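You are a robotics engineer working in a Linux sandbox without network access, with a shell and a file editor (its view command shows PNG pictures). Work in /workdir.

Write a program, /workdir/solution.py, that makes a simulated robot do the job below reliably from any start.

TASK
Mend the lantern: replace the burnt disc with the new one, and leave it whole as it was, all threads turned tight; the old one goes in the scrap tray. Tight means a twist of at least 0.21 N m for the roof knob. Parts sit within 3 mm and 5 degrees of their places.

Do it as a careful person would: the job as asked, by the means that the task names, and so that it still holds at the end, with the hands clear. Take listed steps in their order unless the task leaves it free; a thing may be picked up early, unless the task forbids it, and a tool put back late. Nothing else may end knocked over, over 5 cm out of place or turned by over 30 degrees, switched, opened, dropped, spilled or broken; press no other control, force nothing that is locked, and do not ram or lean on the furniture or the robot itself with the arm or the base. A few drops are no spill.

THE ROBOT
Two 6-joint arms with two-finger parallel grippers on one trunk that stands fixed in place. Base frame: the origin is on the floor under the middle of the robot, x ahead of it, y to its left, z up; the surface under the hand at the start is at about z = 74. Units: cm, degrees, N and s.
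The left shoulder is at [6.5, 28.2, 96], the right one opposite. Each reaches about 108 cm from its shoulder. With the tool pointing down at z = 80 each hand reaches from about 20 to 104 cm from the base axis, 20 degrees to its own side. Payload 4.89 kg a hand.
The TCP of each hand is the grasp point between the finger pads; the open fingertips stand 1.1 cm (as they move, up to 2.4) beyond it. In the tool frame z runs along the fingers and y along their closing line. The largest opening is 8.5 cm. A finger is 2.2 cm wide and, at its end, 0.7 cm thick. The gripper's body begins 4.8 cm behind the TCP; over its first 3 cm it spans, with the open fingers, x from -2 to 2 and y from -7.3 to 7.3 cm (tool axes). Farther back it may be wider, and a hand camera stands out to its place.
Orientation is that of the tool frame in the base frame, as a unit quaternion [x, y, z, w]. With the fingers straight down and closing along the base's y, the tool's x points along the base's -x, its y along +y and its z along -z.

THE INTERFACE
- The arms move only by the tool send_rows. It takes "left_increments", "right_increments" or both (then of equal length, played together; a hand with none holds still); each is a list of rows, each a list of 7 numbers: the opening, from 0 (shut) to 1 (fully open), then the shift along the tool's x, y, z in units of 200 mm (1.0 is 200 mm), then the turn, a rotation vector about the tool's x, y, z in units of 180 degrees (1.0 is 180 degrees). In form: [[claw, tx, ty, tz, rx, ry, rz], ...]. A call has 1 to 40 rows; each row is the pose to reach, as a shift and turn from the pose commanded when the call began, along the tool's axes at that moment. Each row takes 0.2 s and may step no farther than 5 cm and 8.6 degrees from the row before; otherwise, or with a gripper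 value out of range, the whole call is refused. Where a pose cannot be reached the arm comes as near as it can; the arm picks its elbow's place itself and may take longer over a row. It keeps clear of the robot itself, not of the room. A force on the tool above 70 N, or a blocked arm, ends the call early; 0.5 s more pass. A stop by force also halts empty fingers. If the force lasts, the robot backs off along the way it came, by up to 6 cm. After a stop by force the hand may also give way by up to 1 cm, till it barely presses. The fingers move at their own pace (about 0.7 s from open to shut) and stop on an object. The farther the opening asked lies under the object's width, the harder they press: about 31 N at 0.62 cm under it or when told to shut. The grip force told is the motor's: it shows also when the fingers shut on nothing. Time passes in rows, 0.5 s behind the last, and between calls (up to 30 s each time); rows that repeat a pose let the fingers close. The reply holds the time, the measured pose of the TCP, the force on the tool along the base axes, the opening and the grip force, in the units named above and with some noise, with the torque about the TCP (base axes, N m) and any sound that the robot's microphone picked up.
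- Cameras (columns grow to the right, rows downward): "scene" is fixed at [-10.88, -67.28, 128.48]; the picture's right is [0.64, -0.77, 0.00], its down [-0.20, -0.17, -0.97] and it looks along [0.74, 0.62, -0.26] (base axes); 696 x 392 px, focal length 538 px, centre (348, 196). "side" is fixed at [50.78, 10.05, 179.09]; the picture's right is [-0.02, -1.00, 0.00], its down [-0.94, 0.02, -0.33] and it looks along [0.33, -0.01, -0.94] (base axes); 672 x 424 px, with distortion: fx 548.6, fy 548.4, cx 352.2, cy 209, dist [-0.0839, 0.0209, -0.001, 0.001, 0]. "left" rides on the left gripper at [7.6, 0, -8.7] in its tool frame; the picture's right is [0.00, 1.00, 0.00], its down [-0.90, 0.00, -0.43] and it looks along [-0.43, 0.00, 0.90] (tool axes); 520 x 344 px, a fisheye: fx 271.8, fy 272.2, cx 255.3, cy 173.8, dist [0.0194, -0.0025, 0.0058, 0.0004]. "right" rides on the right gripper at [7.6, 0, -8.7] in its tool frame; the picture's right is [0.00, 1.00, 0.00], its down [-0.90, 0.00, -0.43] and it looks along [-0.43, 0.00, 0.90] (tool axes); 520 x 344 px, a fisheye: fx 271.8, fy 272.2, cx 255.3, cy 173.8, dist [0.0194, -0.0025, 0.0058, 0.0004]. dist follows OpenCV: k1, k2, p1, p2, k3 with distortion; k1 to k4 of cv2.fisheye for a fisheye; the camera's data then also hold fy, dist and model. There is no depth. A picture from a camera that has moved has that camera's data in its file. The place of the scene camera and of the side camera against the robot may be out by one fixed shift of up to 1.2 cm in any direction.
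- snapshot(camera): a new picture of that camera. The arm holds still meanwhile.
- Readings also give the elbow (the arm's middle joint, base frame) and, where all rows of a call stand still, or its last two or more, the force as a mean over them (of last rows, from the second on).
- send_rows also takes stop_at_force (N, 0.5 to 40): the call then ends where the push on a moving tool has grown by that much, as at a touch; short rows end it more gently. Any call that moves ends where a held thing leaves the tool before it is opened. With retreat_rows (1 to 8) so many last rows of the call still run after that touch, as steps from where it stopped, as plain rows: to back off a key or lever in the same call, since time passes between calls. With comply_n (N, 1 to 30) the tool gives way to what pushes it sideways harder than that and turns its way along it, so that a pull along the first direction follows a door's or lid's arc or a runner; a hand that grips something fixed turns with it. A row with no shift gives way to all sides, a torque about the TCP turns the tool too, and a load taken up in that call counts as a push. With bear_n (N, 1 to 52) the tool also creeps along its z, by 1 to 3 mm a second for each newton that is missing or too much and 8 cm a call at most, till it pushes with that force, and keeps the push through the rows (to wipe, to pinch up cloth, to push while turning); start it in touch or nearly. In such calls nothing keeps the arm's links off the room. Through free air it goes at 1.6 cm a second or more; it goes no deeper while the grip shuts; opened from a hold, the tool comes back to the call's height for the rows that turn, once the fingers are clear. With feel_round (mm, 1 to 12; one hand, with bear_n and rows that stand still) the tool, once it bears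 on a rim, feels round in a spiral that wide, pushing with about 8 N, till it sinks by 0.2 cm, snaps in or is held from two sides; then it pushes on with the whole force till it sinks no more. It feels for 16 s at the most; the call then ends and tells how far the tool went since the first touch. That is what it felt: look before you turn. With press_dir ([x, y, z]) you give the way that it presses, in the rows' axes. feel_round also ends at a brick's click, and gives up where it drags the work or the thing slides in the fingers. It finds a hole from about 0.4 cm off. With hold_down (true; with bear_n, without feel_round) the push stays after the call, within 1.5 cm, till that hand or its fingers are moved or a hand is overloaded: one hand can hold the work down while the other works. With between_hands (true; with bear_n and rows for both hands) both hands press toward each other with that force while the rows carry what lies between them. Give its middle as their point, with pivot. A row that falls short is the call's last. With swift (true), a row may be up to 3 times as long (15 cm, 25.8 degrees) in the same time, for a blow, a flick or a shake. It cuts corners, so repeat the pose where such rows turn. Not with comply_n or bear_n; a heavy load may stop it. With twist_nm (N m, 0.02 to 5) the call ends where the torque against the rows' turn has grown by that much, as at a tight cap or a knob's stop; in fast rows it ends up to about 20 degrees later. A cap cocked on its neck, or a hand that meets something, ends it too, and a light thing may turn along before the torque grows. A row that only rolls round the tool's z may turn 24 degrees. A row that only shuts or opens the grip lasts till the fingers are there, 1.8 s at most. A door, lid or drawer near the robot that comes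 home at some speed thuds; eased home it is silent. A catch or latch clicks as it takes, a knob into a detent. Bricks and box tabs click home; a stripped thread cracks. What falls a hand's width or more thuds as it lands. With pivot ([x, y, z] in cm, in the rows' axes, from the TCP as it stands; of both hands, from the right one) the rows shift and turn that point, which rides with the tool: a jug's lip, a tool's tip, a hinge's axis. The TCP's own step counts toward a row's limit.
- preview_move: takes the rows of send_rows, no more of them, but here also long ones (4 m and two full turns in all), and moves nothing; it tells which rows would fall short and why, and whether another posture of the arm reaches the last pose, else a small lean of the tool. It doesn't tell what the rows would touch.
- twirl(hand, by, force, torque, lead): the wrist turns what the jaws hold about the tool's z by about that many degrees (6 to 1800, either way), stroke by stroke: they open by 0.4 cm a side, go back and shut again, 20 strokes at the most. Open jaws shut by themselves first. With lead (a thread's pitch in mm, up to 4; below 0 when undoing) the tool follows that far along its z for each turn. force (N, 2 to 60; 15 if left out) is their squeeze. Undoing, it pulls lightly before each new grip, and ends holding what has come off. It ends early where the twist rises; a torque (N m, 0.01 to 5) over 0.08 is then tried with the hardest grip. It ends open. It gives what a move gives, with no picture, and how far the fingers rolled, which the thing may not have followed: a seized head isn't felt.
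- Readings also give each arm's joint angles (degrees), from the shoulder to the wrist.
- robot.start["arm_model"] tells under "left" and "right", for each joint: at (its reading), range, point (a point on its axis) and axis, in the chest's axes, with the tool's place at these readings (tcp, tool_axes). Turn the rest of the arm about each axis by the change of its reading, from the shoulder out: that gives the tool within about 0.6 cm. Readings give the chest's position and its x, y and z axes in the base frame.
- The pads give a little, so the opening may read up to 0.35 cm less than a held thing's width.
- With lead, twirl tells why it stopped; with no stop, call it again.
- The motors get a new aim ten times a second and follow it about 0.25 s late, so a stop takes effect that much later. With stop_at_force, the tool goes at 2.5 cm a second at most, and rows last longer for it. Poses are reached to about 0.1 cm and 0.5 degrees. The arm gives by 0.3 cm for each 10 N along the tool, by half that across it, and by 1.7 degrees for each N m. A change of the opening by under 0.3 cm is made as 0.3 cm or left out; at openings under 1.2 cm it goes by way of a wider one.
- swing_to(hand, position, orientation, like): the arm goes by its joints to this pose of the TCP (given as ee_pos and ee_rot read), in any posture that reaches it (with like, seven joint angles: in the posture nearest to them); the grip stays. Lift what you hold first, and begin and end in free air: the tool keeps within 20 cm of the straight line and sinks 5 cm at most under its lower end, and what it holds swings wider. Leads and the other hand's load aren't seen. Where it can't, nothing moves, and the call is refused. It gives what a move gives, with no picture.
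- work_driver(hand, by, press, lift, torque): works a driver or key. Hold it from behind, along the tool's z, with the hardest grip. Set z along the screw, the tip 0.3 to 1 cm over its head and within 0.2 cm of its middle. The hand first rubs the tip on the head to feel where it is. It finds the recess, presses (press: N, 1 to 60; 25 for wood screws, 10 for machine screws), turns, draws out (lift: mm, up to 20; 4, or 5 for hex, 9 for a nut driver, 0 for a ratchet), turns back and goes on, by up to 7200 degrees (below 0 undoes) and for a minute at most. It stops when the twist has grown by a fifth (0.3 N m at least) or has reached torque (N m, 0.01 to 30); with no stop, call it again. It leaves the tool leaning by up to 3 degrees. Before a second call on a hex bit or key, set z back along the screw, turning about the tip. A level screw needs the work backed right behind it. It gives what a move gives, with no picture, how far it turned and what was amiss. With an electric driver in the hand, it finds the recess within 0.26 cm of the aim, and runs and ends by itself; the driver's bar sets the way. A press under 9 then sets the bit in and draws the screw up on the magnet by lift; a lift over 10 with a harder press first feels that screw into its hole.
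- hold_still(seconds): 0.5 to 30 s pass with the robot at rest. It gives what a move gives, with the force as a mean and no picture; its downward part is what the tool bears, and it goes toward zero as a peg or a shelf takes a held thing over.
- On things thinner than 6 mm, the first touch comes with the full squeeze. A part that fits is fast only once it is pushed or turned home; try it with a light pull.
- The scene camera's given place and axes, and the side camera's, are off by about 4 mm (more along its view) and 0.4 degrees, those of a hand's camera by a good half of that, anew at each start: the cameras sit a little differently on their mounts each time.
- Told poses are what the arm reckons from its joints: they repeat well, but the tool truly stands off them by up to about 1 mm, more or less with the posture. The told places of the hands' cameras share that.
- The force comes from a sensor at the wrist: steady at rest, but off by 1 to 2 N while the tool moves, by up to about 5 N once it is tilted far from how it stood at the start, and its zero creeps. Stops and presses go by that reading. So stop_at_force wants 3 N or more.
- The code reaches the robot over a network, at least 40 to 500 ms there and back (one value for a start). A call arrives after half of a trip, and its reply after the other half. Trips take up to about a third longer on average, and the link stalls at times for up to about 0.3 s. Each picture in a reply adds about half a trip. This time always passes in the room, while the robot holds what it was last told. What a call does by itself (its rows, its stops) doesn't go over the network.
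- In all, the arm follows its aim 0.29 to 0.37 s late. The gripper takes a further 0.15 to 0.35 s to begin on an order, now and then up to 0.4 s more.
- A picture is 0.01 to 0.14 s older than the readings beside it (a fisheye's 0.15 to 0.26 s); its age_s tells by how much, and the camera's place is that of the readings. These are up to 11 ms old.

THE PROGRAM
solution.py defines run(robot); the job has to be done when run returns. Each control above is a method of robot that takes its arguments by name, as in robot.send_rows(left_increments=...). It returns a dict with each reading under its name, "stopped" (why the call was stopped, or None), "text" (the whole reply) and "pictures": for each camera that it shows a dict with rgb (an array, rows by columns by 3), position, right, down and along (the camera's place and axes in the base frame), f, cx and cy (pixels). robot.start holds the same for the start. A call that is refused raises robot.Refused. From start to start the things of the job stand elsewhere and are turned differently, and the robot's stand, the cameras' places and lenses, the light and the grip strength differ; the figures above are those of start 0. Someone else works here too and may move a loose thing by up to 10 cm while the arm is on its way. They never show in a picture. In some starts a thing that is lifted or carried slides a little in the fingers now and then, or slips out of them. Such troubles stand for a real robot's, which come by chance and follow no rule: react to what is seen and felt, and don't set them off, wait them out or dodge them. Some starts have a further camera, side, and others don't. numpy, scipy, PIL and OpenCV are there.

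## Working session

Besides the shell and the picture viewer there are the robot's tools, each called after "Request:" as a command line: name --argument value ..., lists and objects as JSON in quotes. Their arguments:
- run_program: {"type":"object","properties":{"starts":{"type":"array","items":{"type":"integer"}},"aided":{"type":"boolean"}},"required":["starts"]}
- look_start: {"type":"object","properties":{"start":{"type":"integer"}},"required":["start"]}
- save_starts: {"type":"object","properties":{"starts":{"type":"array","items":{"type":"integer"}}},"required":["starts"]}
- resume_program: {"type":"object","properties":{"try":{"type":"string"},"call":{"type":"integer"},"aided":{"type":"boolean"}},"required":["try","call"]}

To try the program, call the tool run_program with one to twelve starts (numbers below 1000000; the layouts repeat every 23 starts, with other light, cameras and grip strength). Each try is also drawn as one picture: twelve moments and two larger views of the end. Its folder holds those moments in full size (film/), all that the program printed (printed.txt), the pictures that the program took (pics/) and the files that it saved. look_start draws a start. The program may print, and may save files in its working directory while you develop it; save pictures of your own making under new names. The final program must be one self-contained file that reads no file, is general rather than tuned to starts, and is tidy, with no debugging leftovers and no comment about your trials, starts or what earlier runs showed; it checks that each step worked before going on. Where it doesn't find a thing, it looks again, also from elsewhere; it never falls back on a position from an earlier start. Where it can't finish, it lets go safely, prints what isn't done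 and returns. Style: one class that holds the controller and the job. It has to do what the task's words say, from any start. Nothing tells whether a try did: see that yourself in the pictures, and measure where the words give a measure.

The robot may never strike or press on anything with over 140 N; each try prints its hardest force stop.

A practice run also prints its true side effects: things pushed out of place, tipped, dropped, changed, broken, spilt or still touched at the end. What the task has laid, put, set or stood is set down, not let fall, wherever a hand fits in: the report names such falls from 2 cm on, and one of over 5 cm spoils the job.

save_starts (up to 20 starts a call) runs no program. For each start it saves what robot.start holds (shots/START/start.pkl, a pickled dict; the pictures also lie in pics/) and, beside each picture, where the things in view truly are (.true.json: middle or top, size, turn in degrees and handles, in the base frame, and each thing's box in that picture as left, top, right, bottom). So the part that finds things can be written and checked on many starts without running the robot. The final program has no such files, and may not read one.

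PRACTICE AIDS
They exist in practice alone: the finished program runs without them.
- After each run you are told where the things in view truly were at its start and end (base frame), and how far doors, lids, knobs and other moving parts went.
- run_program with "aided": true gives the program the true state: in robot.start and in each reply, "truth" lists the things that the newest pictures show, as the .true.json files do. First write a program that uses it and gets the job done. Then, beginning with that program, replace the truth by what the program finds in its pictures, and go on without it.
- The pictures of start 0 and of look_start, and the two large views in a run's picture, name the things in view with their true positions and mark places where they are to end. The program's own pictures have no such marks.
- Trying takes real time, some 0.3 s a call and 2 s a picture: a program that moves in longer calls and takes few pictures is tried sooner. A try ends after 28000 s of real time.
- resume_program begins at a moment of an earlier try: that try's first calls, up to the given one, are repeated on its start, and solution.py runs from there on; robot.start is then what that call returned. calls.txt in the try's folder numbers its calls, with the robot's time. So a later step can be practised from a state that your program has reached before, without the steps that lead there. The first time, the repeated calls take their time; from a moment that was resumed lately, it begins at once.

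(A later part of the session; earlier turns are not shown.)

View /workdir/v/a.png

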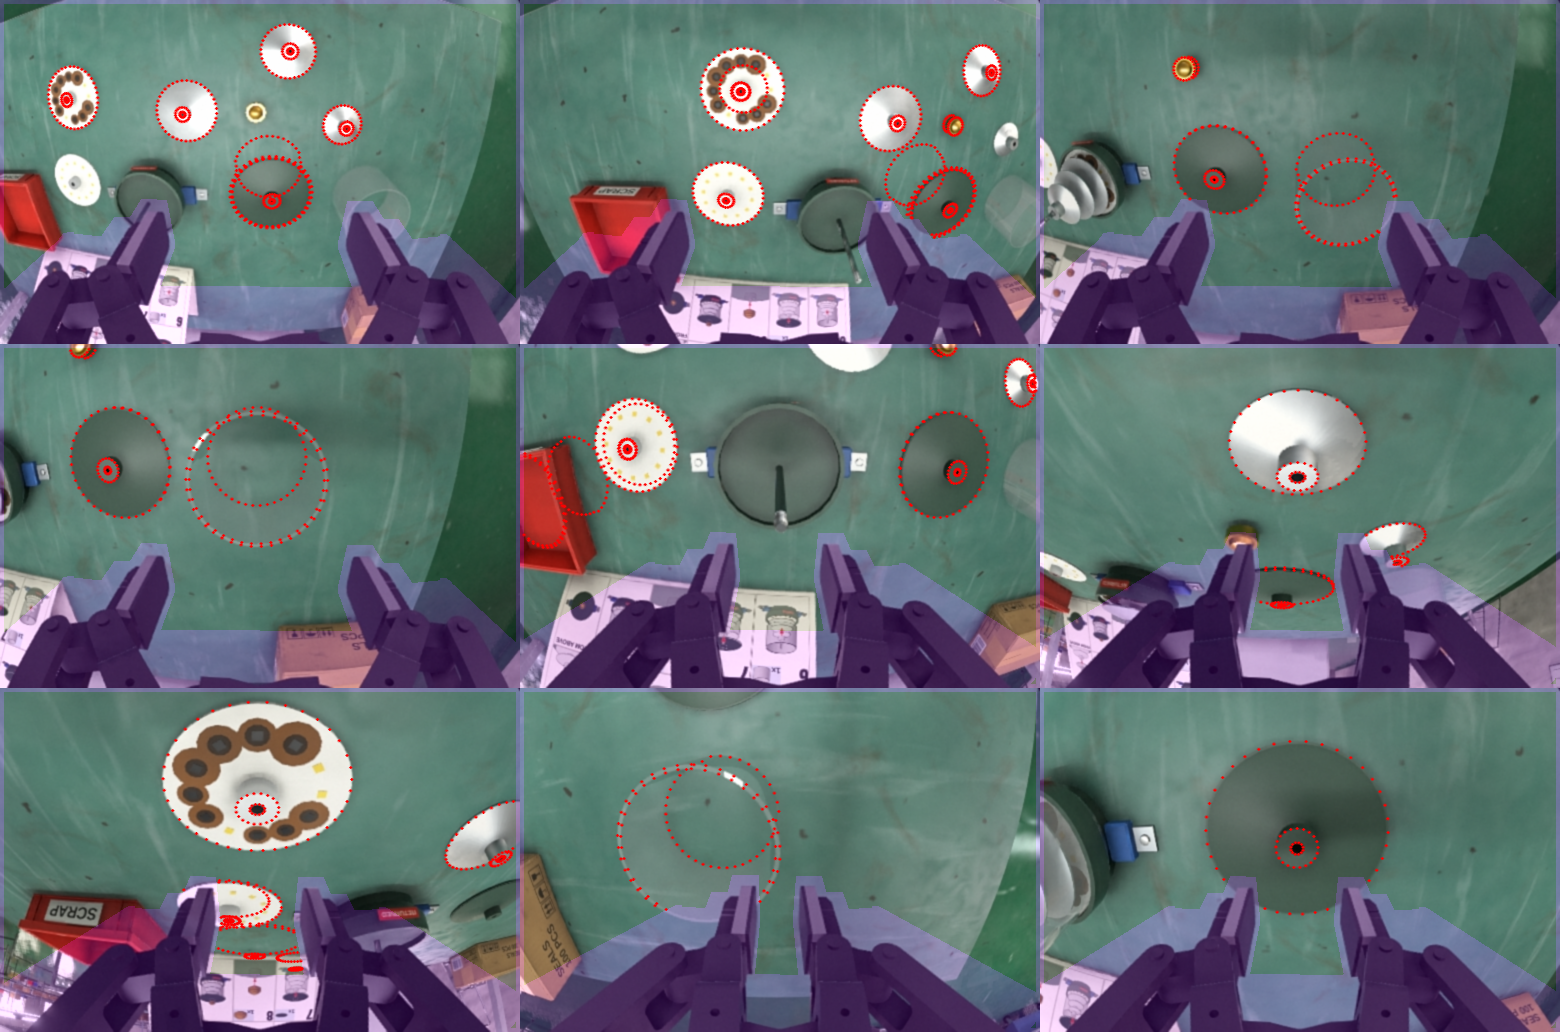

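```bash
cd /workdir && ls && cat src/a_vision.py
```

```text
base.py
c1.py
cam.py
crop.py
dims.py
dims2.py
e1.py
err0.npy
g1.py
o1.py
pics
runs
sheet.py
shots
solution.py
src
start0
summ.py
t1.py
v
vis.py
"""Mend the path lantern: take it apart, swap the burnt disc for the new one, rebuild it.

The left hand works on the lantern and parks its parts on the bench; the right hand serves the
scrap tray and fetches what the left one cannot reach. All parts are round, so they are found by
fitting their circular edges in the hand cameras' pictures. Units: cm, degrees, N, N m.
"""
from itertools import product
from types import SimpleNamespace

import cv2
import numpy as np
from scipy.optimize import least_squares
from scipy.spatial.transform import Rotation

UP = np.array([0.0, 0.0, 1.0])
BENCH = 74.0

# The lantern's base and the tray; heights are over the bench.
ROD_TOP = 17.4
PITCH = 0.125
TRAY_SIDE, TRAY_TOP, TRAY_FLOOR = 17.8, 5.3, 0.4

# The hand: the fingertips' distance beyond the TCP, a finger's half width, the largest opening.
TIP, PAD, OPEN = 2.38, 1.1, 8.5


def describe(name, kind, radius, height, seat, width, shoulder, lean, edges):
    """A round part.

    seat: its foot's height in the lantern; width: what the jaws span; shoulder: the lowest height
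    that a fingertip may reach; lean: the tool's slant that keeps the hand off the rod; edges:
    circles (radius, height, side, weight), seen on the side near to (1) or far from (-1) the
    camera or all round (0).
    """
    return SimpleNamespace(name=name, kind=kind, radius=radius, height=height, seat=seat, width=width,
                           shoulder=shoulder, lean=lean, edges=edges, place=None, home=None, mounted=True)


def lantern_parts():
    """The lantern's parts from the top down, and the new disc."""
    def louvre(size, radius, seat):
        return describe(size + " louvre", "louvre", radius, 2.6, seat, 2.4, 1.05, 28,
                        [(radius, 0.25, 0, 1.0), (1.2, 2.6, 0, 0.3), (0.45, 2.6, 0, 0.2)])

    def disc(state):
        return describe(state + " disc", state, 6.1, 1.8, 4.0, 2.6, 0.3, 37,
                        [(6.1, 0.0, 1, 1.0), (6.1, 0.3, -1, 1.0), (1.3, 1.8, 0, 0.15), (0.45, 1.8, 0, 0.15)])

    return [
        describe("knob", "knob", 1.6, 2.2, 16.4, 3.1, 0.05, 0, [(1.57, 1.4, 0, 1.0), (1.57, 0.0, 1, 0.4)]),
        describe("roof", "roof", 7.4, 2.6, 13.8, 3.0, 1.25, 0,
                 [(7.4, 0.0, 1, 0.5), (7.4, 0.3, 0, 1.0), (1.5, 2.6, 0, 0.25), (0.45, 2.6, 0, 0.15)]),
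        describe("globe", "globe", 6.2, 9.5, 4.3, 0.42, 7.3, 0,
                 [(6.2, 9.5, 0, 1.0), (5.9, 9.5, 0, 1.0), (6.2, 0.0, 1, 0.5), (5.9, 0.0, -1, 0.5)]),
        louvre("small", 3.5, 11.0), louvre("medium", 4.4, 8.4), louvre("large", 5.3, 5.8),
        disc("burnt"), disc("new")]


def make_view(picture):
    """A hand camera's picture with the camera's place, axes (rows: right, down, along) and lens."""
    rgb = np.asarray(picture["rgb"])[:, :, :3].astype(np.float32)
    smooth = cv2.GaussianBlur(rgb, (0, 0), 0.9)
    dx, dy = (cv2.Sobel(smooth, cv2.CV_32F, *order) / 8 for order in ((1, 0), (0, 1)))
    xx, yy, xy = (dx * dx).sum(2), (dy * dy).sum(2), (dx * dy).sum(2)
    grain = max(float(np.percentile(xx + yy, 40)), 0.5)
    greenish = (rgb[..., 1] > 1.12 * rgb[..., 0]) & (rgb[..., 1] > 50)
    return SimpleNamespace(
        rgb=cv2.GaussianBlur(rgb, (0, 0), 0.6), clear=np.ones(rgb.shape[:2], np.float32), grain=grain,
        slant=np.dstack([xx - yy, 2 * xy]) / (xx + yy + 4 * grain)[..., None],
        bench=np.median(rgb[greenish] if greenish.any() else rgb.reshape(-1, 3), axis=0),
        place=np.array(picture["position"], float),
        axes=Rotation.from_matrix([picture["right"], picture["down"], picture["along"]]).as_matrix(),
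        focal=np.array([picture["f"], picture.get("fy", picture["f"])]),
        centre=np.array([picture["cx"], picture["cy"]]),
        dist=np.array(picture.get("dist", [0.0] * 5), float), fisheye=picture.get("model") == "fisheye")


def remounted(view, error):
    """The view with its camera shifted and turned along the camera's own axes."""
    moved = SimpleNamespace(**vars(view))
    moved.place = view.place + error[:3] @ view.axes
    moved.axes = Rotation.from_rotvec(error[3:], degrees=True).as_matrix() @ view.axes
    return moved


def project(view, points):
    """The pixels that show points of the base frame."""
    local = (np.asarray(points, float) - view.place) @ view.axes.T
    k = view.dist
    if view.fisheye:
        off = np.hypot(local[..., 0], local[..., 1]) + 1e-9
        angle = np.arctan2(off, local[..., 2])
        sq = angle * angle
        bent = angle * (1 + sq * (k[0] + sq * (k[1] + sq * (k[2] + sq * k[3]))))
        flat = local[..., :2] * (bent / off)[..., None]
    else:
        x, y = (local[..., i] / np.maximum(local[..., 2], 1e-3) for i in (0, 1))
        sq = np.minimum(x * x + y * y, 2.0)
        gain = 1 + sq * (k[0] + sq * (k[1] + sq * k[4]))
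        flat = np.stack([x * gain + 2 * k[2] * x * y + k[3] * (sq + 2 * x * x),
                         y * gain + 2 * k[3] * x * y + k[2] * (sq + 2 * y * y)], -1)
    return flat * view.focal + view.centre


def sample(image, pixels, method=cv2.INTER_LINEAR):
    """An image's values at a table of pixels; zero outside of the image."""
    pixels = np.clip(pixels, -1e3, 1e4).astype(np.float32)
    return cv2.remap(image, pixels[..., 0], pixels[..., 1], method)


def hide_fingers(view, place, axes, opening):
    """Marks the picture's border and the hand's own fingers as not to be read."""
    inner, tip = opening / 2, TIP - 1.3 * (opening / OPEN) ** 3
    boxes = [(1.2, inner - 0.05, inner + 0.9, tip - 4.0, tip + 0.1),
             (1.2, inner - 0.05, inner + 1.6, tip - 4.0, tip - 1.4),
             (1.9, inner - 0.05, inner + 2.6, -7.0, tip - 3.6)]
    shapes = [[(x, side * y, z) for x, y, z in product((-half, half), (y0, y1), (z0, z1))]
              for side in (-1, 1) for half, y0, y1, z0, z1 in boxes]
    shapes += [[(x, side * y, z) for x in (-2, 2) for y, z in ((inner + 2.4, tip - 3.6), (7.6, -6.5), (inner, -7))]
               for side in (-1, 1)]
    shapes.append(list(product((-2.2, 2.2), (-4, 0, 4), (-4.8, -7))))
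    hidden = np.zeros(view.clear.shape, np.uint8)
    for shape in shapes:
        corners = project(view, place + np.array(shape) @ axes.T)
        cv2.fillConvexPoly(hidden, cv2.convexHull(np.round(corners).astype(np.int32)), 1)
    hidden[[0, -1]] = hidden[:, [0, -1]] = 1
    view.clear = 1 - cv2.dilate(hidden, np.ones((7, 7), np.uint8)).astype(np.float32)


def upright(tilt):
    """The axes of a part that is tipped about the base's x and y."""
    return Rotation.from_rotvec([tilt[0], tilt[1], 0.0], degrees=True).as_matrix()


def outline(edges, count):
    """Points on a part's edges in its own frame, with outward directions, sides and weights."""
    points, outward, sides, weights = [], [], [], []
    for radius, height, side, weight in edges:
        n = int(count * np.clip(np.sqrt(radius / 5), 0.25, 1))
        angle = (np.arange(n) + 0.5) * 2 * np.pi / n
        outward.append(np.stack([np.cos(angle), np.sin(angle), np.zeros(n)], 1))
        points.append(outward[-1] * radius + height * UP)
        sides.append(np.full(n, side))
        weights.append(np.full(n, weight / n))
    return [np.concatenate(column) for column in (points, outward, sides, weights)]


def trace(view, shape, places, tilt):
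    """For a part at each of the places: its edges' pixels, their normals, and weights as due and as seen."""
    points, outward, sides, weights = shape
    axes = upright(tilt)
    points, outward = places[:, None] + points @ axes.T, outward @ axes.T
    pixels = project(view, points)
    tangent = project(view, points + 0.05 * np.cross(axes[:, 2], outward)) - pixels
    normal = tangent[..., ::-1] * [1, -1] / (np.linalg.norm(tangent, axis=-1, keepdims=True) + 1e-9)
    due = weights * (sides * ((view.place - points) * outward).sum(-1) >= 0)
    return pixels, normal, due, due * (sample(view.clear, pixels) > 0.5)


def match(view, edges, places, tilt=(0, 0)):
    """How well the picture's edges follow the part's, at each of the places: 1 at best."""
    shape, places, scores = outline(edges, 40), np.atleast_2d(places), []
    for first in range(0, len(places), 4000):
        pixels, normal, due, seen = trace(view, shape, places[first:first + 4000], tilt)
        slant = sample(view.slant, pixels)
        nx, ny = normal[..., 0], normal[..., 1]
        agreement = slant[..., 0] * (nx * nx - ny * ny) + slant[..., 1] * 2 * nx * ny
        scores.append((agreement * seen).sum(1) / np.maximum(seen.sum(1), 0.65 * due.sum(1)))
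    return np.concatenate(scores)


def edge_points(view, shape, place, tilt, window):
    """The picture's edges within so many pixels of the part's: pixels, normals and weights."""
    pixels, normal, _, seen = (item[0] for item in trace(view, shape, place[None], tilt))
    steps = np.arange(-window - 0.5, window + 0.51, 0.25)
    profile = sample(view.rgb, pixels[:, None] + steps[:, None] * normal[:, None], cv2.INTER_CUBIC)
    rise, steps = np.linalg.norm(profile[:, 4:] - profile[:, :-4], axis=2), steps[2:-2]
    peak = np.zeros_like(rise)
    peak[:, 1:-1] = rise[:, 1:-1] * (rise[:, 1:-1] >= np.maximum(rise[:, :-2], rise[:, 2:]))
    best = (np.sqrt(peak) * np.exp(-0.5 * (steps / window) ** 2)).argmax(1)
    strength = peak[np.arange(len(best)), best] ** 2
    trust = (seen > 0) * strength / (strength + 12 * view.grain)
    return pixels + steps[best, None] * normal, normal, np.sqrt(trust)


def fit(views, edges, start, spread, windows=(4, 2.5, 1.5, 1.5)):
    """Fits a part's place (3), its tilt (2) and the camera's mounting error (6) to the views.

    spread tells how far each of these may plausibly lie from its start; 0 holds it fixed.
    """
    shape = outline(edges, 90)
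    start, spread = (np.pad(np.array(values, float), (0, 11 - len(values))) for values in (start, spread))
    free, state = spread > 0, start.copy()
    for window in windows:
        found = [edge_points(remounted(view, state[5:]), shape, state[:3], state[3:5], window) for view in views]

        def misfit(values):
            state[free] = values
            points = state[:3] + shape[0] @ upright(state[3:5]).T
            gaps = np.concatenate([((project(remounted(view, state[5:]), points) - pixels) * normal).sum(1)
                                   for view, (pixels, normal, _) in zip(views, found)])
            soft = np.sign(gaps) * np.sqrt(np.log1p((gaps / (0.3 * window)) ** 2)) * 0.3 * window
            return np.concatenate([soft * np.concatenate([trust for _, _, trust in found]),
                                   (values - start[free]) / spread[free]])

        state[free] = least_squares(misfit, state[free], method="lm", xtol=1e-5).x
    return state


def ring(place, radii, height, count=48):
    """Points on level circles about a place: a row for each radius."""
    angle = np.arange(count) * 2 * np.pi / count
    around = np.stack([np.cos(angle), np.sin(angle), np.zeros(count)], 1)
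    return place + np.array(radii)[:, None, None] * around + height * UP


def colour_fits(view, part, place):
    """Whether the face at this place has the part's colour."""
    height = {"knob": 1.4, "globe": 0.0}.get(part.kind, 0.4)
    pixels = project(view, ring(place, part.radius * np.linspace(0.5, 0.9, 5), height))
    colours = sample(view.rgb, pixels)[sample(view.clear, pixels) > 0.5]
    if len(colours) < 60:
        return False
    red, green, blue = colours.T + 1
    grey = np.ptp(colours, axis=1) < 0.2 * colours.max(1)
    pale = np.mean(grey & (red > 1.45 * view.bench[0]))
    brown = np.mean((red > 1.3 * green) & (green > 1.1 * blue))
    gold = np.mean((red > 0.98 * green) & (green > 1.35 * blue))
    return {"knob": gold > 0.5, "roof": pale < 0.3, "globe": part.mounted or pale < 0.4,
            "louvre": np.mean(grey) > 0.4, "burnt": brown > 0.03 and pale > 0.1,
            "new": brown <= 0.03 and pale > 0.6}[part.kind]


def grid(centre, span, step):
    """A square of level places about a centre."""
    ticks = np.arange(-round(span / step), round(span / step) + 1) * step
    return centre + np.stack(np.meshgrid(ticks, ticks, [0.0], indexing="ij"), -1)[:, :, 0]


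def search(view, part, centre, span, others=()):
    """The place of an upright part within span of the centre and clear of the others, or None."""
    step = float(np.clip(np.linalg.norm(view.place - centre) / 110, 0.1, 0.4))
    places = grid(centre, span, step)
    places = places[sample(np.ones_like(view.clear), project(view, places)) > 0]
    for place, radius in others:
        places = places[np.linalg.norm(places[:, :2] - place[:2], axis=1) > radius]
    scores = match(view, part.edges, places) if len(places) else np.zeros(1)
    for _ in range(6):
        if scores.max() < 0.3:
            break
        guess = places[scores.argmax()]
        scores[np.linalg.norm(places - guess, axis=1) < 1.5] = 0
        place = fit([view], part.edges, guess, [0.5, 0.5, 0.15], (2.5, 1.5, 1.5))[:3]
        if match(view, part.edges, place)[0] > 0.42 and colour_fits(view, part, place):
            return place
    return None


def find_tray(view):
    """The red tray's middle on the bench and the points along its walls, or None."""
    red, green, blue = np.moveaxis(view.rgb, 2, 0)
    count, labels, stats, _ = cv2.connectedComponentsWithStats(
        ((red > 1.9 * green) & (red > 1.7 * blue) & (red > 40)).astype(np.uint8))
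    if count < 2:
        return None
    blob = cv2.findNonZero((labels == 1 + stats[1:, cv2.CC_STAT_AREA].argmax()).astype(np.uint8))
    shape = cv2.fillConvexPoly(np.zeros_like(view.clear), cv2.convexHull(blob), 1.0)
    places = grid(np.array([view.place[0] + 15, view.place[1], BENCH]), 50, 0.2)
    inside = np.logical_and(*(sample(shape, project(view, places + z * UP)) > 0.5 for z in (0.5, TRAY_TOP)))
    if inside.sum() < 100:
        return None
    box = cv2.minAreaRect(places[inside][:, :2].astype(np.float32))
    if np.abs(np.array(box[1]) - TRAY_SIDE).max() > 1.3:
        return None
    corners = cv2.boxPoints(box)
    walls = [a + (b - a) * t for a, b in zip(corners, np.roll(corners, 1, 0)) for t in np.arange(0, 1, 1 / 8)]
    return SimpleNamespace(place=np.array([*box[0], BENCH]), walls=np.array(walls))


def bare_bench(view, places):
    """For a table of places: where the picture shows the bench's own green, and where it shows anything."""
    pixels = project(view, places)
    colours = sample(cv2.medianBlur(view.rgb.astype(np.uint8), 9), pixels).astype(float) + 1
    hue = np.abs(colours / colours.sum(-1, keepdims=True) - view.bench / view.bench.sum()).sum(-1)
    light = colours.sum(-1) / view.bench.sum()
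    seen = sample(view.clear, pixels) > 0.5
    return seen & (hue < 0.11) & (light > 0.62) & (light < 1.5), seen
```

```bash
cd /workdir && cat base.py && cat t1.py && ls runs runs/*
```

```text
import numpy as np, cv2, time, pickle
from scipy.spatial.transform import Rotation as Rot
np.set_printoptions(precision=3, suppress=True, linewidth=160)
DOWN = np.diag([-1., 1., -1.])
def tool(yaw=0., tilt=0.):
    return Rot.from_euler('ZY', [yaw, -tilt], degrees=True).as_matrix() @ DOWN
class B:
    def __init__(s, robot):
        s.robot = robot; s.r = robot.start
        s.claw = {h: (min(1,s.r[h+'_grip_width']/8.5) if s.r[h+'_finger_force']<5 else 0.0) for h in ('left','right')}
        s.cmd = {h: s.pose(h) for h in ('left','right')}
    def pose(s, h):
        return np.array(s.r[h+'_ee_pos']), Rot.from_quat(s.r[h+'_ee_rot']).as_matrix()
    def rep(s, h, tag=''):
        r = s.r; p, R = s.pose(h)
        print(tag, 't', r['time_s'], p, 'z', R[:,2], 'yaw %.1f'%np.degrees(np.arctan2(-R[0,1], R[1,1])), 'F', r.get(h+'_mean force',r[h+'_force']), 'T', r[h+'_wrist_torque'], 'w', r[h+'_grip_width'], r[h+'_finger_force'], (r['stopped'] or '')[:70])
    def send(s, h, rows, **kw):
        s.r = s.robot.send_rows(**{h+'_increments': [list(map(float, r)) for r in rows]}, **kw); return s.r
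    def sync(s,h): s.cmd[h]=s.pose(h)
    def move(s, h, p=None, R=None, claw=None, step=3., hold=0, **kw):
        p0, R0 = s.cmd[h]
        p = p0 if p is None else np.array(p, float); R = R0 if R is None else R
        if claw is not None: s.claw[h] = claw
        d = R0.T @ (p-p0); rv = Rot.from_matrix(R0.T @ R).as_rotvec(degrees=True)
        n = int(max(1, np.ceil(np.linalg.norm(d)/step), np.ceil(np.linalg.norm(rv)/8)))
        assert n+hold<=40
        rows = [[s.claw[h], *(d*k/n/20), *(rv*k/n/180)] for k in range(1, n+1)]
        rows += [rows[-1]]*hold
        s.send(h, rows, **kw); s.cmd[h]=(p,R)
        if s.r['stopped'] or 'bear_n' in kw or 'comply_n' in kw: s.sync(h)
        return s.r['stopped']
    def fine(s,h,p,R,**kw):
        s.move(h,p,R,hold=1,**kw)
        for i in range(3):
            if np.linalg.norm(s.pose(h)[0]-p)<0.03: break
            print('   fix',s.pose(h)[0]-p); s.sync(h); s.move(h,p,R,hold=1)
    def rel(s, h, d, step=1., hold=0, **kw):
        return s.move(h, s.cmd[h][0]+np.array(d), None, step=step, hold=hold, **kw)
    def grip(s, h, c):
        s.claw[h] = c
        return s.send(h, [[c,0,0,0,0,0,0]])
    def snap(s, c):
        s.sr = s.robot.snapshot(camera=c); return s.sr['pictures'][c]
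    def tr(s,*names):
        for t in s.sr.get('truth',[]):
            if any(n in t['name'] for n in names): print('   T',t['name'],t.get('centre'),t.get('yaw'),t.get('tilt'))
    def extra(s):
        print([l for l in s.r['text'].split('\n') if not l.startswith(('left','right','chest','time'))])
import sys,json,glob,time
sys.path.insert(0,'src')
from a_vision import *
np.set_printoptions(precision=2,suppress=True,linewidth=160)
MOUNT=np.array([[0,1,0],[-0.9029,0,-0.43],[-0.43,0,0.9029]])
def load(png,w=8.5,err=np.zeros(6)):
    d=json.load(open(png[:-4]+'.json')); d['rgb']=cv2.imread(png)[:,:,::-1].copy(); v=make_view(d)
    R=v.axes.T@MOUNT; p=v.place-R@[7.55,-0.02,-8.58]
    v=remounted(v,err); hide_fingers(v,p,R,w); return v
def show(v,items=(),k=1):
    im=v.rgb[:,:,::-1].copy(); im[v.clear<.5]+=[50,0,30]; im=cv2.resize(np.clip(im,0,255).astype(np.uint8),None,fx=k,fy=k)
    for edges,place,tilt in items:
        px,_,due,seen=trace(v,outline(edges,40),np.array([place]),tilt)
        for u in px[0][seen[0]>0]: cv2.circle(im,tuple(np.round(((u+.5)*k-.5)*16).astype(int)),14,(0,0,255),-1,cv2.LINE_AA,4)
    return im
if __name__=='__main__':
    err=np.load('err0.npy'); P=lantern_parts(); T=[]
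    for f,w in (('006:175',8.5),('006:179',8.5),('006:090',8.5),('006:088',8.5),('006:173',4.3),('006:129',4.3),('006:167',4.3),('006:086',2.2),('005:060',4.3)):
        v=load(f'runs/{f[:3]}_start0/pics/{f[4:]}_left.png',w,err); it=[]; t=time.time()
        for p in P:
            p.mounted=False
            pl=search(v,p,np.array([75,v.place[1],74.]),35)
            if pl is not None: print(f,p.name,pl,match(v,p.edges,pl)); it.append((p.edges,pl,(0,0)))
        tr=find_tray(v); print('  tray',tr and tr.place,time.time()-t,v.grain)
        T.append(show(v,it))
    cv2.imwrite('v/a.png',np.vstack([np.hstack(T[i:i+3]) for i in (0,3,6)]))
runs:
002_start0
003_start0
004_start0
005_start0
006_start0
007_start0
008_start0
009_start0

runs/002_start0:
calls.txt
film
film.png
pics
printed.txt
solution.py

runs/003_start0:
calls.txt
film
film.png
pics
printed.txt
solution.py

runs/004_start0:
calls.txt
film
film.png
pics
printed.txt
solution.py

runs/005_start0:
calls.txt
film
film.png
pics
printed.txt
solution.py

runs/006_start0:
calls.txt
film
film.png
pics
printed.txt
solution.py

runs/007_start0:
calls.txt
film
film.png
pics
printed.txt
solution.py

runs/008_start0:
calls.txt
film
film.png
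pics
printed.txt
solution.py

runs/009_start0:
calls.txt
film
film.png
pics
printed.txt
solution.py
```

```bash
cd /workdir && cat e1.py; for r in 003 004 005 006 007 008; do echo "=== $r"; diff <(cat base.py) runs/${r}_start0/solution.py | grep '^>' | cut -c3- | head -80; done
```

```text
def run(robot):
    b = B(robot); L='left'
    b.r=robot.twirl(hand=L,by=360,force=30,lead=1.25,torque=0.3); b.rep(L); b.extra(); b.snap(L); b.tr('knob')
    b.sync(L)
    b.move(L,None,tool(120),claw=0.55)
    b.grip(L,0); b.rep(L,'grip')
    for i in range(22):
        p,R=b.cmd[L]
        b.move(L,None,Rot.from_euler('z',-5,degrees=True).as_matrix()@R,hold=1)
        T=[b.r['left_wrist_torque'][2]]
        ex=[l for l in b.r['text'].split('\n') if not l.startswith(('left','right','chest','time'))]
        for k in range(3):
            b.r=robot.hold_still(seconds=0.5); T.append(b.r['left_wrist_torque'][2])
        p,R=b.pose(L)
        print('yaw %.1f'%np.degrees(np.arctan2(-R[0,1], R[1,1])),T,b.r['left_wrist_torque'][:2],b.r['left_grip_width'],ex)
        if i%3==2: b.snap(L); b.tr('knob')
=== 003
        s.claw = {h: (1.0 if s.r[h+'_finger_force']<5 else 0.0) for h in ('left','right')}
        print(tag, 't', r['time_s'], p, 'z', R[:,2], 'yaw %.1f'%np.degrees(np.arctan2(-R[1,0], -R[0,0])), 'F', r[h+'_force'], 'T', r[h+'_wrist_torque'], 'w', r[h+'_grip_width'], r[h+'_finger_force'], r['stopped'])
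        p0, R0 = s.pose(h)
        return s.send(h, rows, **kw)
        p0, R0 = s.pose(h)
        return s.move(h, p0+np.array(d), None, step=step, hold=hold, **kw)
        return s.send(h, [[c,0,0,0,0,0,0]]*3)
def run(robot):
    b = B(robot); L='left'
    b.move(L,[76,25,104],tool())
    b.snap(L); print(b.sr.keys())
    b.move(L,[86,25,100],tool()); b.rep(L); b.snap(L)
    b.move(L,[86,25,95],tool()); b.rep(L); b.snap(L)
    b.move(L,[86,25,92.4],tool(),step=1); b.rep(L); b.snap(L)
    b.grip(L,0); b.rep(L); b.snap(L); b.snap('scene')
    b.r=robot.twirl(hand=L,by=-1500,force=30,lead=-1.0); print(b.r['text']); b.snap(L); b.snap('scene')
=== 004
        s.claw = {h: (1.0 if s.r[h+'_finger_force']<5 else 0.0) for h in ('left','right')}
        print(tag, 't', r['time_s'], p, 'z', R[:,2], 'yaw %.1f'%np.degrees(np.arctan2(-R[1,0], -R[0,0])), 'F', r[h+'_force'], 'T', r[h+'_wrist_torque'], 'w', r[h+'_grip_width'], r[h+'_finger_force'], r['stopped'])
        p0, R0 = s.pose(h)
        return s.send(h, rows, **kw)
        p0, R0 = s.pose(h)
        return s.move(h, p0+np.array(d), None, step=step, hold=hold, **kw)
        return s.send(h, [[c,0,0,0,0,0,0]]*3)
        print([l for l in s.r['text'].split('\n') if not l.startswith(('left_','right_','chest','time'))])
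def run(robot):
    b = B(robot); L='left'
    for i in range(3):
        b.r=robot.twirl(hand=L,by=-1500,force=30,lead=-1.25); b.rep(L); b.extra(); b.snap(L); b.tr('knob')
        if b.r['left_finger_force']>2: break
    b.claw[L]=0
    b.rel(L,[0,0,2]); b.rep(L); b.snap(L); b.tr('knob')
    b.move(L,[86,25,97],tool()); b.rep(L); b.snap(L); b.tr('knob')
    b.move(L,[89,25,97],tool()); b.rep(L); b.snap(L); b.tr('knob')
    b.move(L,[70,45,97],tool()); b.rep(L); b.snap(L); b.tr('knob')
    b.move(L,[70,45,78],tool()); b.rep(L); b.snap(L); b.tr('knob')
    b.move(L,[70,45,75],tool(),step=0.2,stop_at_force=4); b.rep(L); b.extra(); b.snap(L); b.tr('knob')
=== 005
        s.claw = {h: (1.0 if s.r[h+'_finger_force']<5 else 0.0) for h in ('left','right')}
        print(tag, 't', r['time_s'], p, 'z', R[:,2], 'yaw %.1f'%np.degrees(np.arctan2(-R[1,0], -R[0,0])), 'F', r[h+'_force'], 'T', r[h+'_wrist_torque'], 'w', r[h+'_grip_width'], r[h+'_finger_force'], r['stopped'])
        p0, R0 = s.pose(h)
        return s.send(h, rows, **kw)
        p0, R0 = s.pose(h)
        return s.move(h, p0+np.array(d), None, step=step, hold=hold, **kw)
        return s.send(h, [[c,0,0,0,0,0,0]]*3)
        print([l for l in s.r['text'].split('\n') if not l.startswith(('left_','right_','chest','time'))])
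def run(robot):
    b = B(robot); L='left'
    b.claw[L]=0
    b.grip(L,0.55); b.rel(L,[0,0,8],step=3); b.snap(L)
    b.move(L,[75,38,97],tool(),step=4)
    b.move(L,[86,25,95],tool(),step=4); b.rep(L)
    b.r=robot.hold_still(seconds=1); b.rep(L); b.snap(L)
    def take(name,ztop,park,zlow,claw=0.45):
        b.move(L,[86,25,ztop+3],tool(),claw=claw); b.snap(L)
        b.move(L,[86,25,ztop-0.5],tool(),step=0.3,stop_at_force=4); b.rep(L,name+' touch')
        b.rel(L,[0,0,0.25]); b.grip(L,0); b.rep(L,'grip'); b.snap(L)
        p,_=b.pose(L)
        b.move(L,[86,25,97],tool(),step=1,stop_at_force=10); b.rep(L,'up'); b.snap(L); b.tr(name)
        b.move(L,[*park,97],tool(),step=4); b.snap(L)
        b.move(L,[*park,zlow+1],tool(),step=4); b.rep(L)
        b.move(L,[*park,zlow-1],tool(),step=.3,stop_at_force=4); b.rep(L,'down'); b.snap(L); b.tr(name)
        b.grip(L,0.5); b.rel(L,[0,0,8],step=4); b.snap(L)
        b.move(L,[*park,97],tool(),step=4); b.snap(L)
        b.move(L,[86,25,97],tool(),step=4); b.snap(L)
    take('roof',91.3,[86,48],77.6)
    b.move(L,[80,25,97],tool(),claw=0.25); b.snap(L); b.snap('scene')
    b.move(L,[79.9,25,93],tool(90),claw=0.25); b.snap(L); b.rep(L)
    b.move(L,[79.9,25,88.3],tool(90),step=0.5,stop_at_force=4); b.snap(L); b.rep(L)
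    b.grip(L,0); b.rep(L); b.snap(L); b.snap('scene')
=== 006
        s.claw = {h: (1.0 if s.r[h+'_finger_force']<5 else 0.0) for h in ('left','right')}
        print(tag, 't', r['time_s'], p, 'z', R[:,2], 'yaw %.1f'%np.degrees(np.arctan2(-R[1,0], -R[0,0])), 'F', r[h+'_force'], 'T', r[h+'_wrist_torque'], 'w', r[h+'_grip_width'], r[h+'_finger_force'], r['stopped'])
        p0, R0 = s.pose(h)
        return s.send(h, rows, **kw)
        p0, R0 = s.pose(h)
        return s.move(h, p0+np.array(d), None, step=step, hold=hold, **kw)
        return s.send(h, [[c,0,0,0,0,0,0]]*3)
        print([l for l in s.r['text'].split('\n') if not l.startswith(('left_','right_','chest','time'))])
def run(robot):
    b = B(robot); L='left'
    b.claw[L]=0
    b.move(L,[79.9,25,103],tool(90),step=1.5,stop_at_force=10); b.rep(L,'up'); b.snap(L); b.tr('globe')
    b.move(L,[79.9,66,103],tool(90),step=4); b.rep(L); b.snap(L); b.tr('globe')
    b.move(L,[79.9,66,85],tool(90),step=4); b.rep(L); b.snap(L); b.tr('globe')
    b.move(L,[79.9,66,83],tool(90),step=.3,stop_at_force=4); b.rep(L); b.tr('globe')
    b.grip(L,0.25); b.rel(L,[0,0,8],step=4); b.snap(L); b.tr('globe')
    b.move(L,[86,66,97],tool(0),claw=1,hold=1); b.snap(L)
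    b.move(L,[76,60,102],tool(0),hold=1); b.snap(L)
    R=tool(0,30)
    off=R@np.array([0.3,0,2.0])
    def at(x,y,z): return np.array([x,y,z])-off
    def take(name,zg,zfoot,park):
        b.move(L,at(86,25,97),R,claw=0.5,step=4,hold=2); b.snap(L)
        b.move(L,at(86,25,zg+1.2),R,step=2,stop_at_force=8); b.rep(L); b.snap(L)
        b.move(L,at(86,25,zg-1.5),R,step=0.3,stop_at_force=4); b.rep(L,name+' touch'); print(b.pose(L)[0]+off)
        b.rel(L,[0,0,0.25]); b.grip(L,0); b.rep(L,'grip'); b.snap(L); b.tr(name)
        z=(b.pose(L)[0]+off)[2]-zfoot
        b.move(L,at(86,25,93+z),R,step=1,stop_at_force=10); b.rep(L,'up'); b.snap(L); b.tr(name)
        b.move(L,at(*park,93+z),R,step=4)
        b.move(L,at(*park,75+z),R,step=4); b.rep(L); b.snap(L)
        b.move(L,at(*park,73+z),R,step=.3,stop_at_force=4); b.rep(L,'down'); b.tr(name)
        b.grip(L,0.5); b.rel(L,[0,0,6],step=4,hold=1); b.snap(L); b.tr(name)
        b.move(L,at(*park,97),R,step=4)
    take('small',87.2,85,[72,60])
    take('medium',84.6,82.4,[60,50])
    take('large',82.0,79.8,[70,33])
    take('burnt',79.4,78,[66,10])
    b.move(L,at(86,25,97),R,claw=0.5,step=4,hold=2); b.snap(L)
    b.move(L,[86,25,97],tool(),step=4,hold=2); b.snap(L)
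    b.move(L,[68,45,110],tool(),claw=1,step=4,hold=2); b.snap(L); b.snap('scene'); b.snap('side')
    b.move(L,[68,15,105],tool(),claw=1,step=4,hold=2); b.snap(L)
=== 007
def run(robot):
    b = B(robot); L='left'
    R=tool(0,30)
    off=R@np.array([0.3,0,2.0])
    def at(x,y,z): return np.array([x,y,z])-off
    b.claw[L]=0
    z=1.8
    b.fine(L,at(86,25,93+z),R); b.snap(L); b.tr('large')
    for dx,dy in [(0,0),(0,.15),(0,.25),(0,.35),(0,.5),(0.1,.15),(.2,.15),(.3,.15),(-.1,.15),(-.2,.15),(-.3,.15)]:
        b.fine(L,at(86+dx,25+dy,92.2+z),R)
        b.move(L,at(86+dx,25+dy,89.5+z),R,step=0.25,stop_at_force=5); b.rep(L,f'{dx},{dy}')
        b.rel(L,[0,0,92.5+z-(b.cmd[L][0]+off)[2]])
    for dx,dy in [(0.3,0.4),(-.4,.15)]:
        b.fine(L,at(86+dx,25+dy,91.9+z),R)
        b.move(L,hold=3,bear_n=8,feel_round=6,press_dir=list(R.T@[0,0,-1])); b.rep(L,f'feel {dx},{dy}'); b.extra()
        b.snap(L); b.tr('large')
        b.rel(L,[0,0,-2],step=.3,stop_at_force=6);b.rep(L)
        b.rel(L,[0,0,92.5+z-(b.cmd[L][0]+off)[2]])
=== 008
def run(robot):
    b = B(robot); L='left'
    c=np.array([86,25.13,92.9])
    b.move(L,c,tool(),claw=0.5)
    for i in range(3): b.r=robot.hold_still(seconds=0.5); b.rep(L,'hold')
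    for i in range(3): b.move(L); b.rep(L,'zero')
    b.move(L,c,tool(-150)); b.rep(L)
    def roll(deg,dz,claw,extra=(),step=23.5,pre=True,**kw):
        n=int(np.ceil(abs(deg)/step))
        # tool z is down: +deg about base z = -deg about tool z
        rows=[[claw,0,0,0,0,0,0]] if pre else []
        for k in range(1,n+1):
            a=-deg*k/n; a=(a+180)%360-180
            rows.append([claw,0,0,-dz*k/n/20,0,0,a/180])
        last=rows[-1]
        for e in extra: rows.append([claw,0,0,last[3]-e/20,0,0,last[6]])
        b.claw[L]=claw
        b.send(L,rows,**kw)
        p,R=b.cmd[L]; b.cmd[L]=(p+[0,0,dz+(extra[-1] if len(extra) else 0)],Rot.from_euler('z',deg,degrees=True).as_matrix()@R)
        if b.r['stopped'] or 'bear_n' in kw: b.sync(L)
    for i in range(10):
        roll(300,0.104,0,extra=[.2,.2,.2]); b.rep(L,f'undo {i}')
        if b.r['left_mean force'][2]>-2: break
        b.rel(L,[0,0,-.2]); roll(-300,0,0.5); b.rep(L,'   back')
    b.rel(L,[0,0,1.5]); b.rep(L); b.snap(L); b.tr('knob')
    for dx in (0.35,0.25,0.15,0):
        b.move(L,[86+dx,25.13,94.3],tool(150),hold=1)
        b.rel(L,[0,0,-1.5],step=.15,stop_at_force=4); b.rep(L,f'down {dx}')
    b.snap(L); b.tr('knob')
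    for i in range(10):
        roll(-300,-0.104,0,extra=[0,0],twist_nm=0.1,**(dict(bear_n=4) if i==0 else {})); b.rep(L,f'do {i}'); b.extra()
        if b.r['stopped']: break
        if i==0:
            b.rel(L,[0,0,.25],hold=2); b.rep(L,'pull'); b.rel(L,[0,0,-.25]); b.snap(L); b.tr('knob')
        roll(300,0,0.5); b.rep(L,'   back')
    b.snap(L); b.tr('knob')
    for i in range(8):
        roll(-3,0,0,extra=[0,0,0],step=1,pre=False); b.rep(L,'tight')
        if abs(b.r['left_wrist_torque'][2])>0.35: break
    b.grip(L,0.6); b.rel(L,[0,0,4]); b.snap(L)
```

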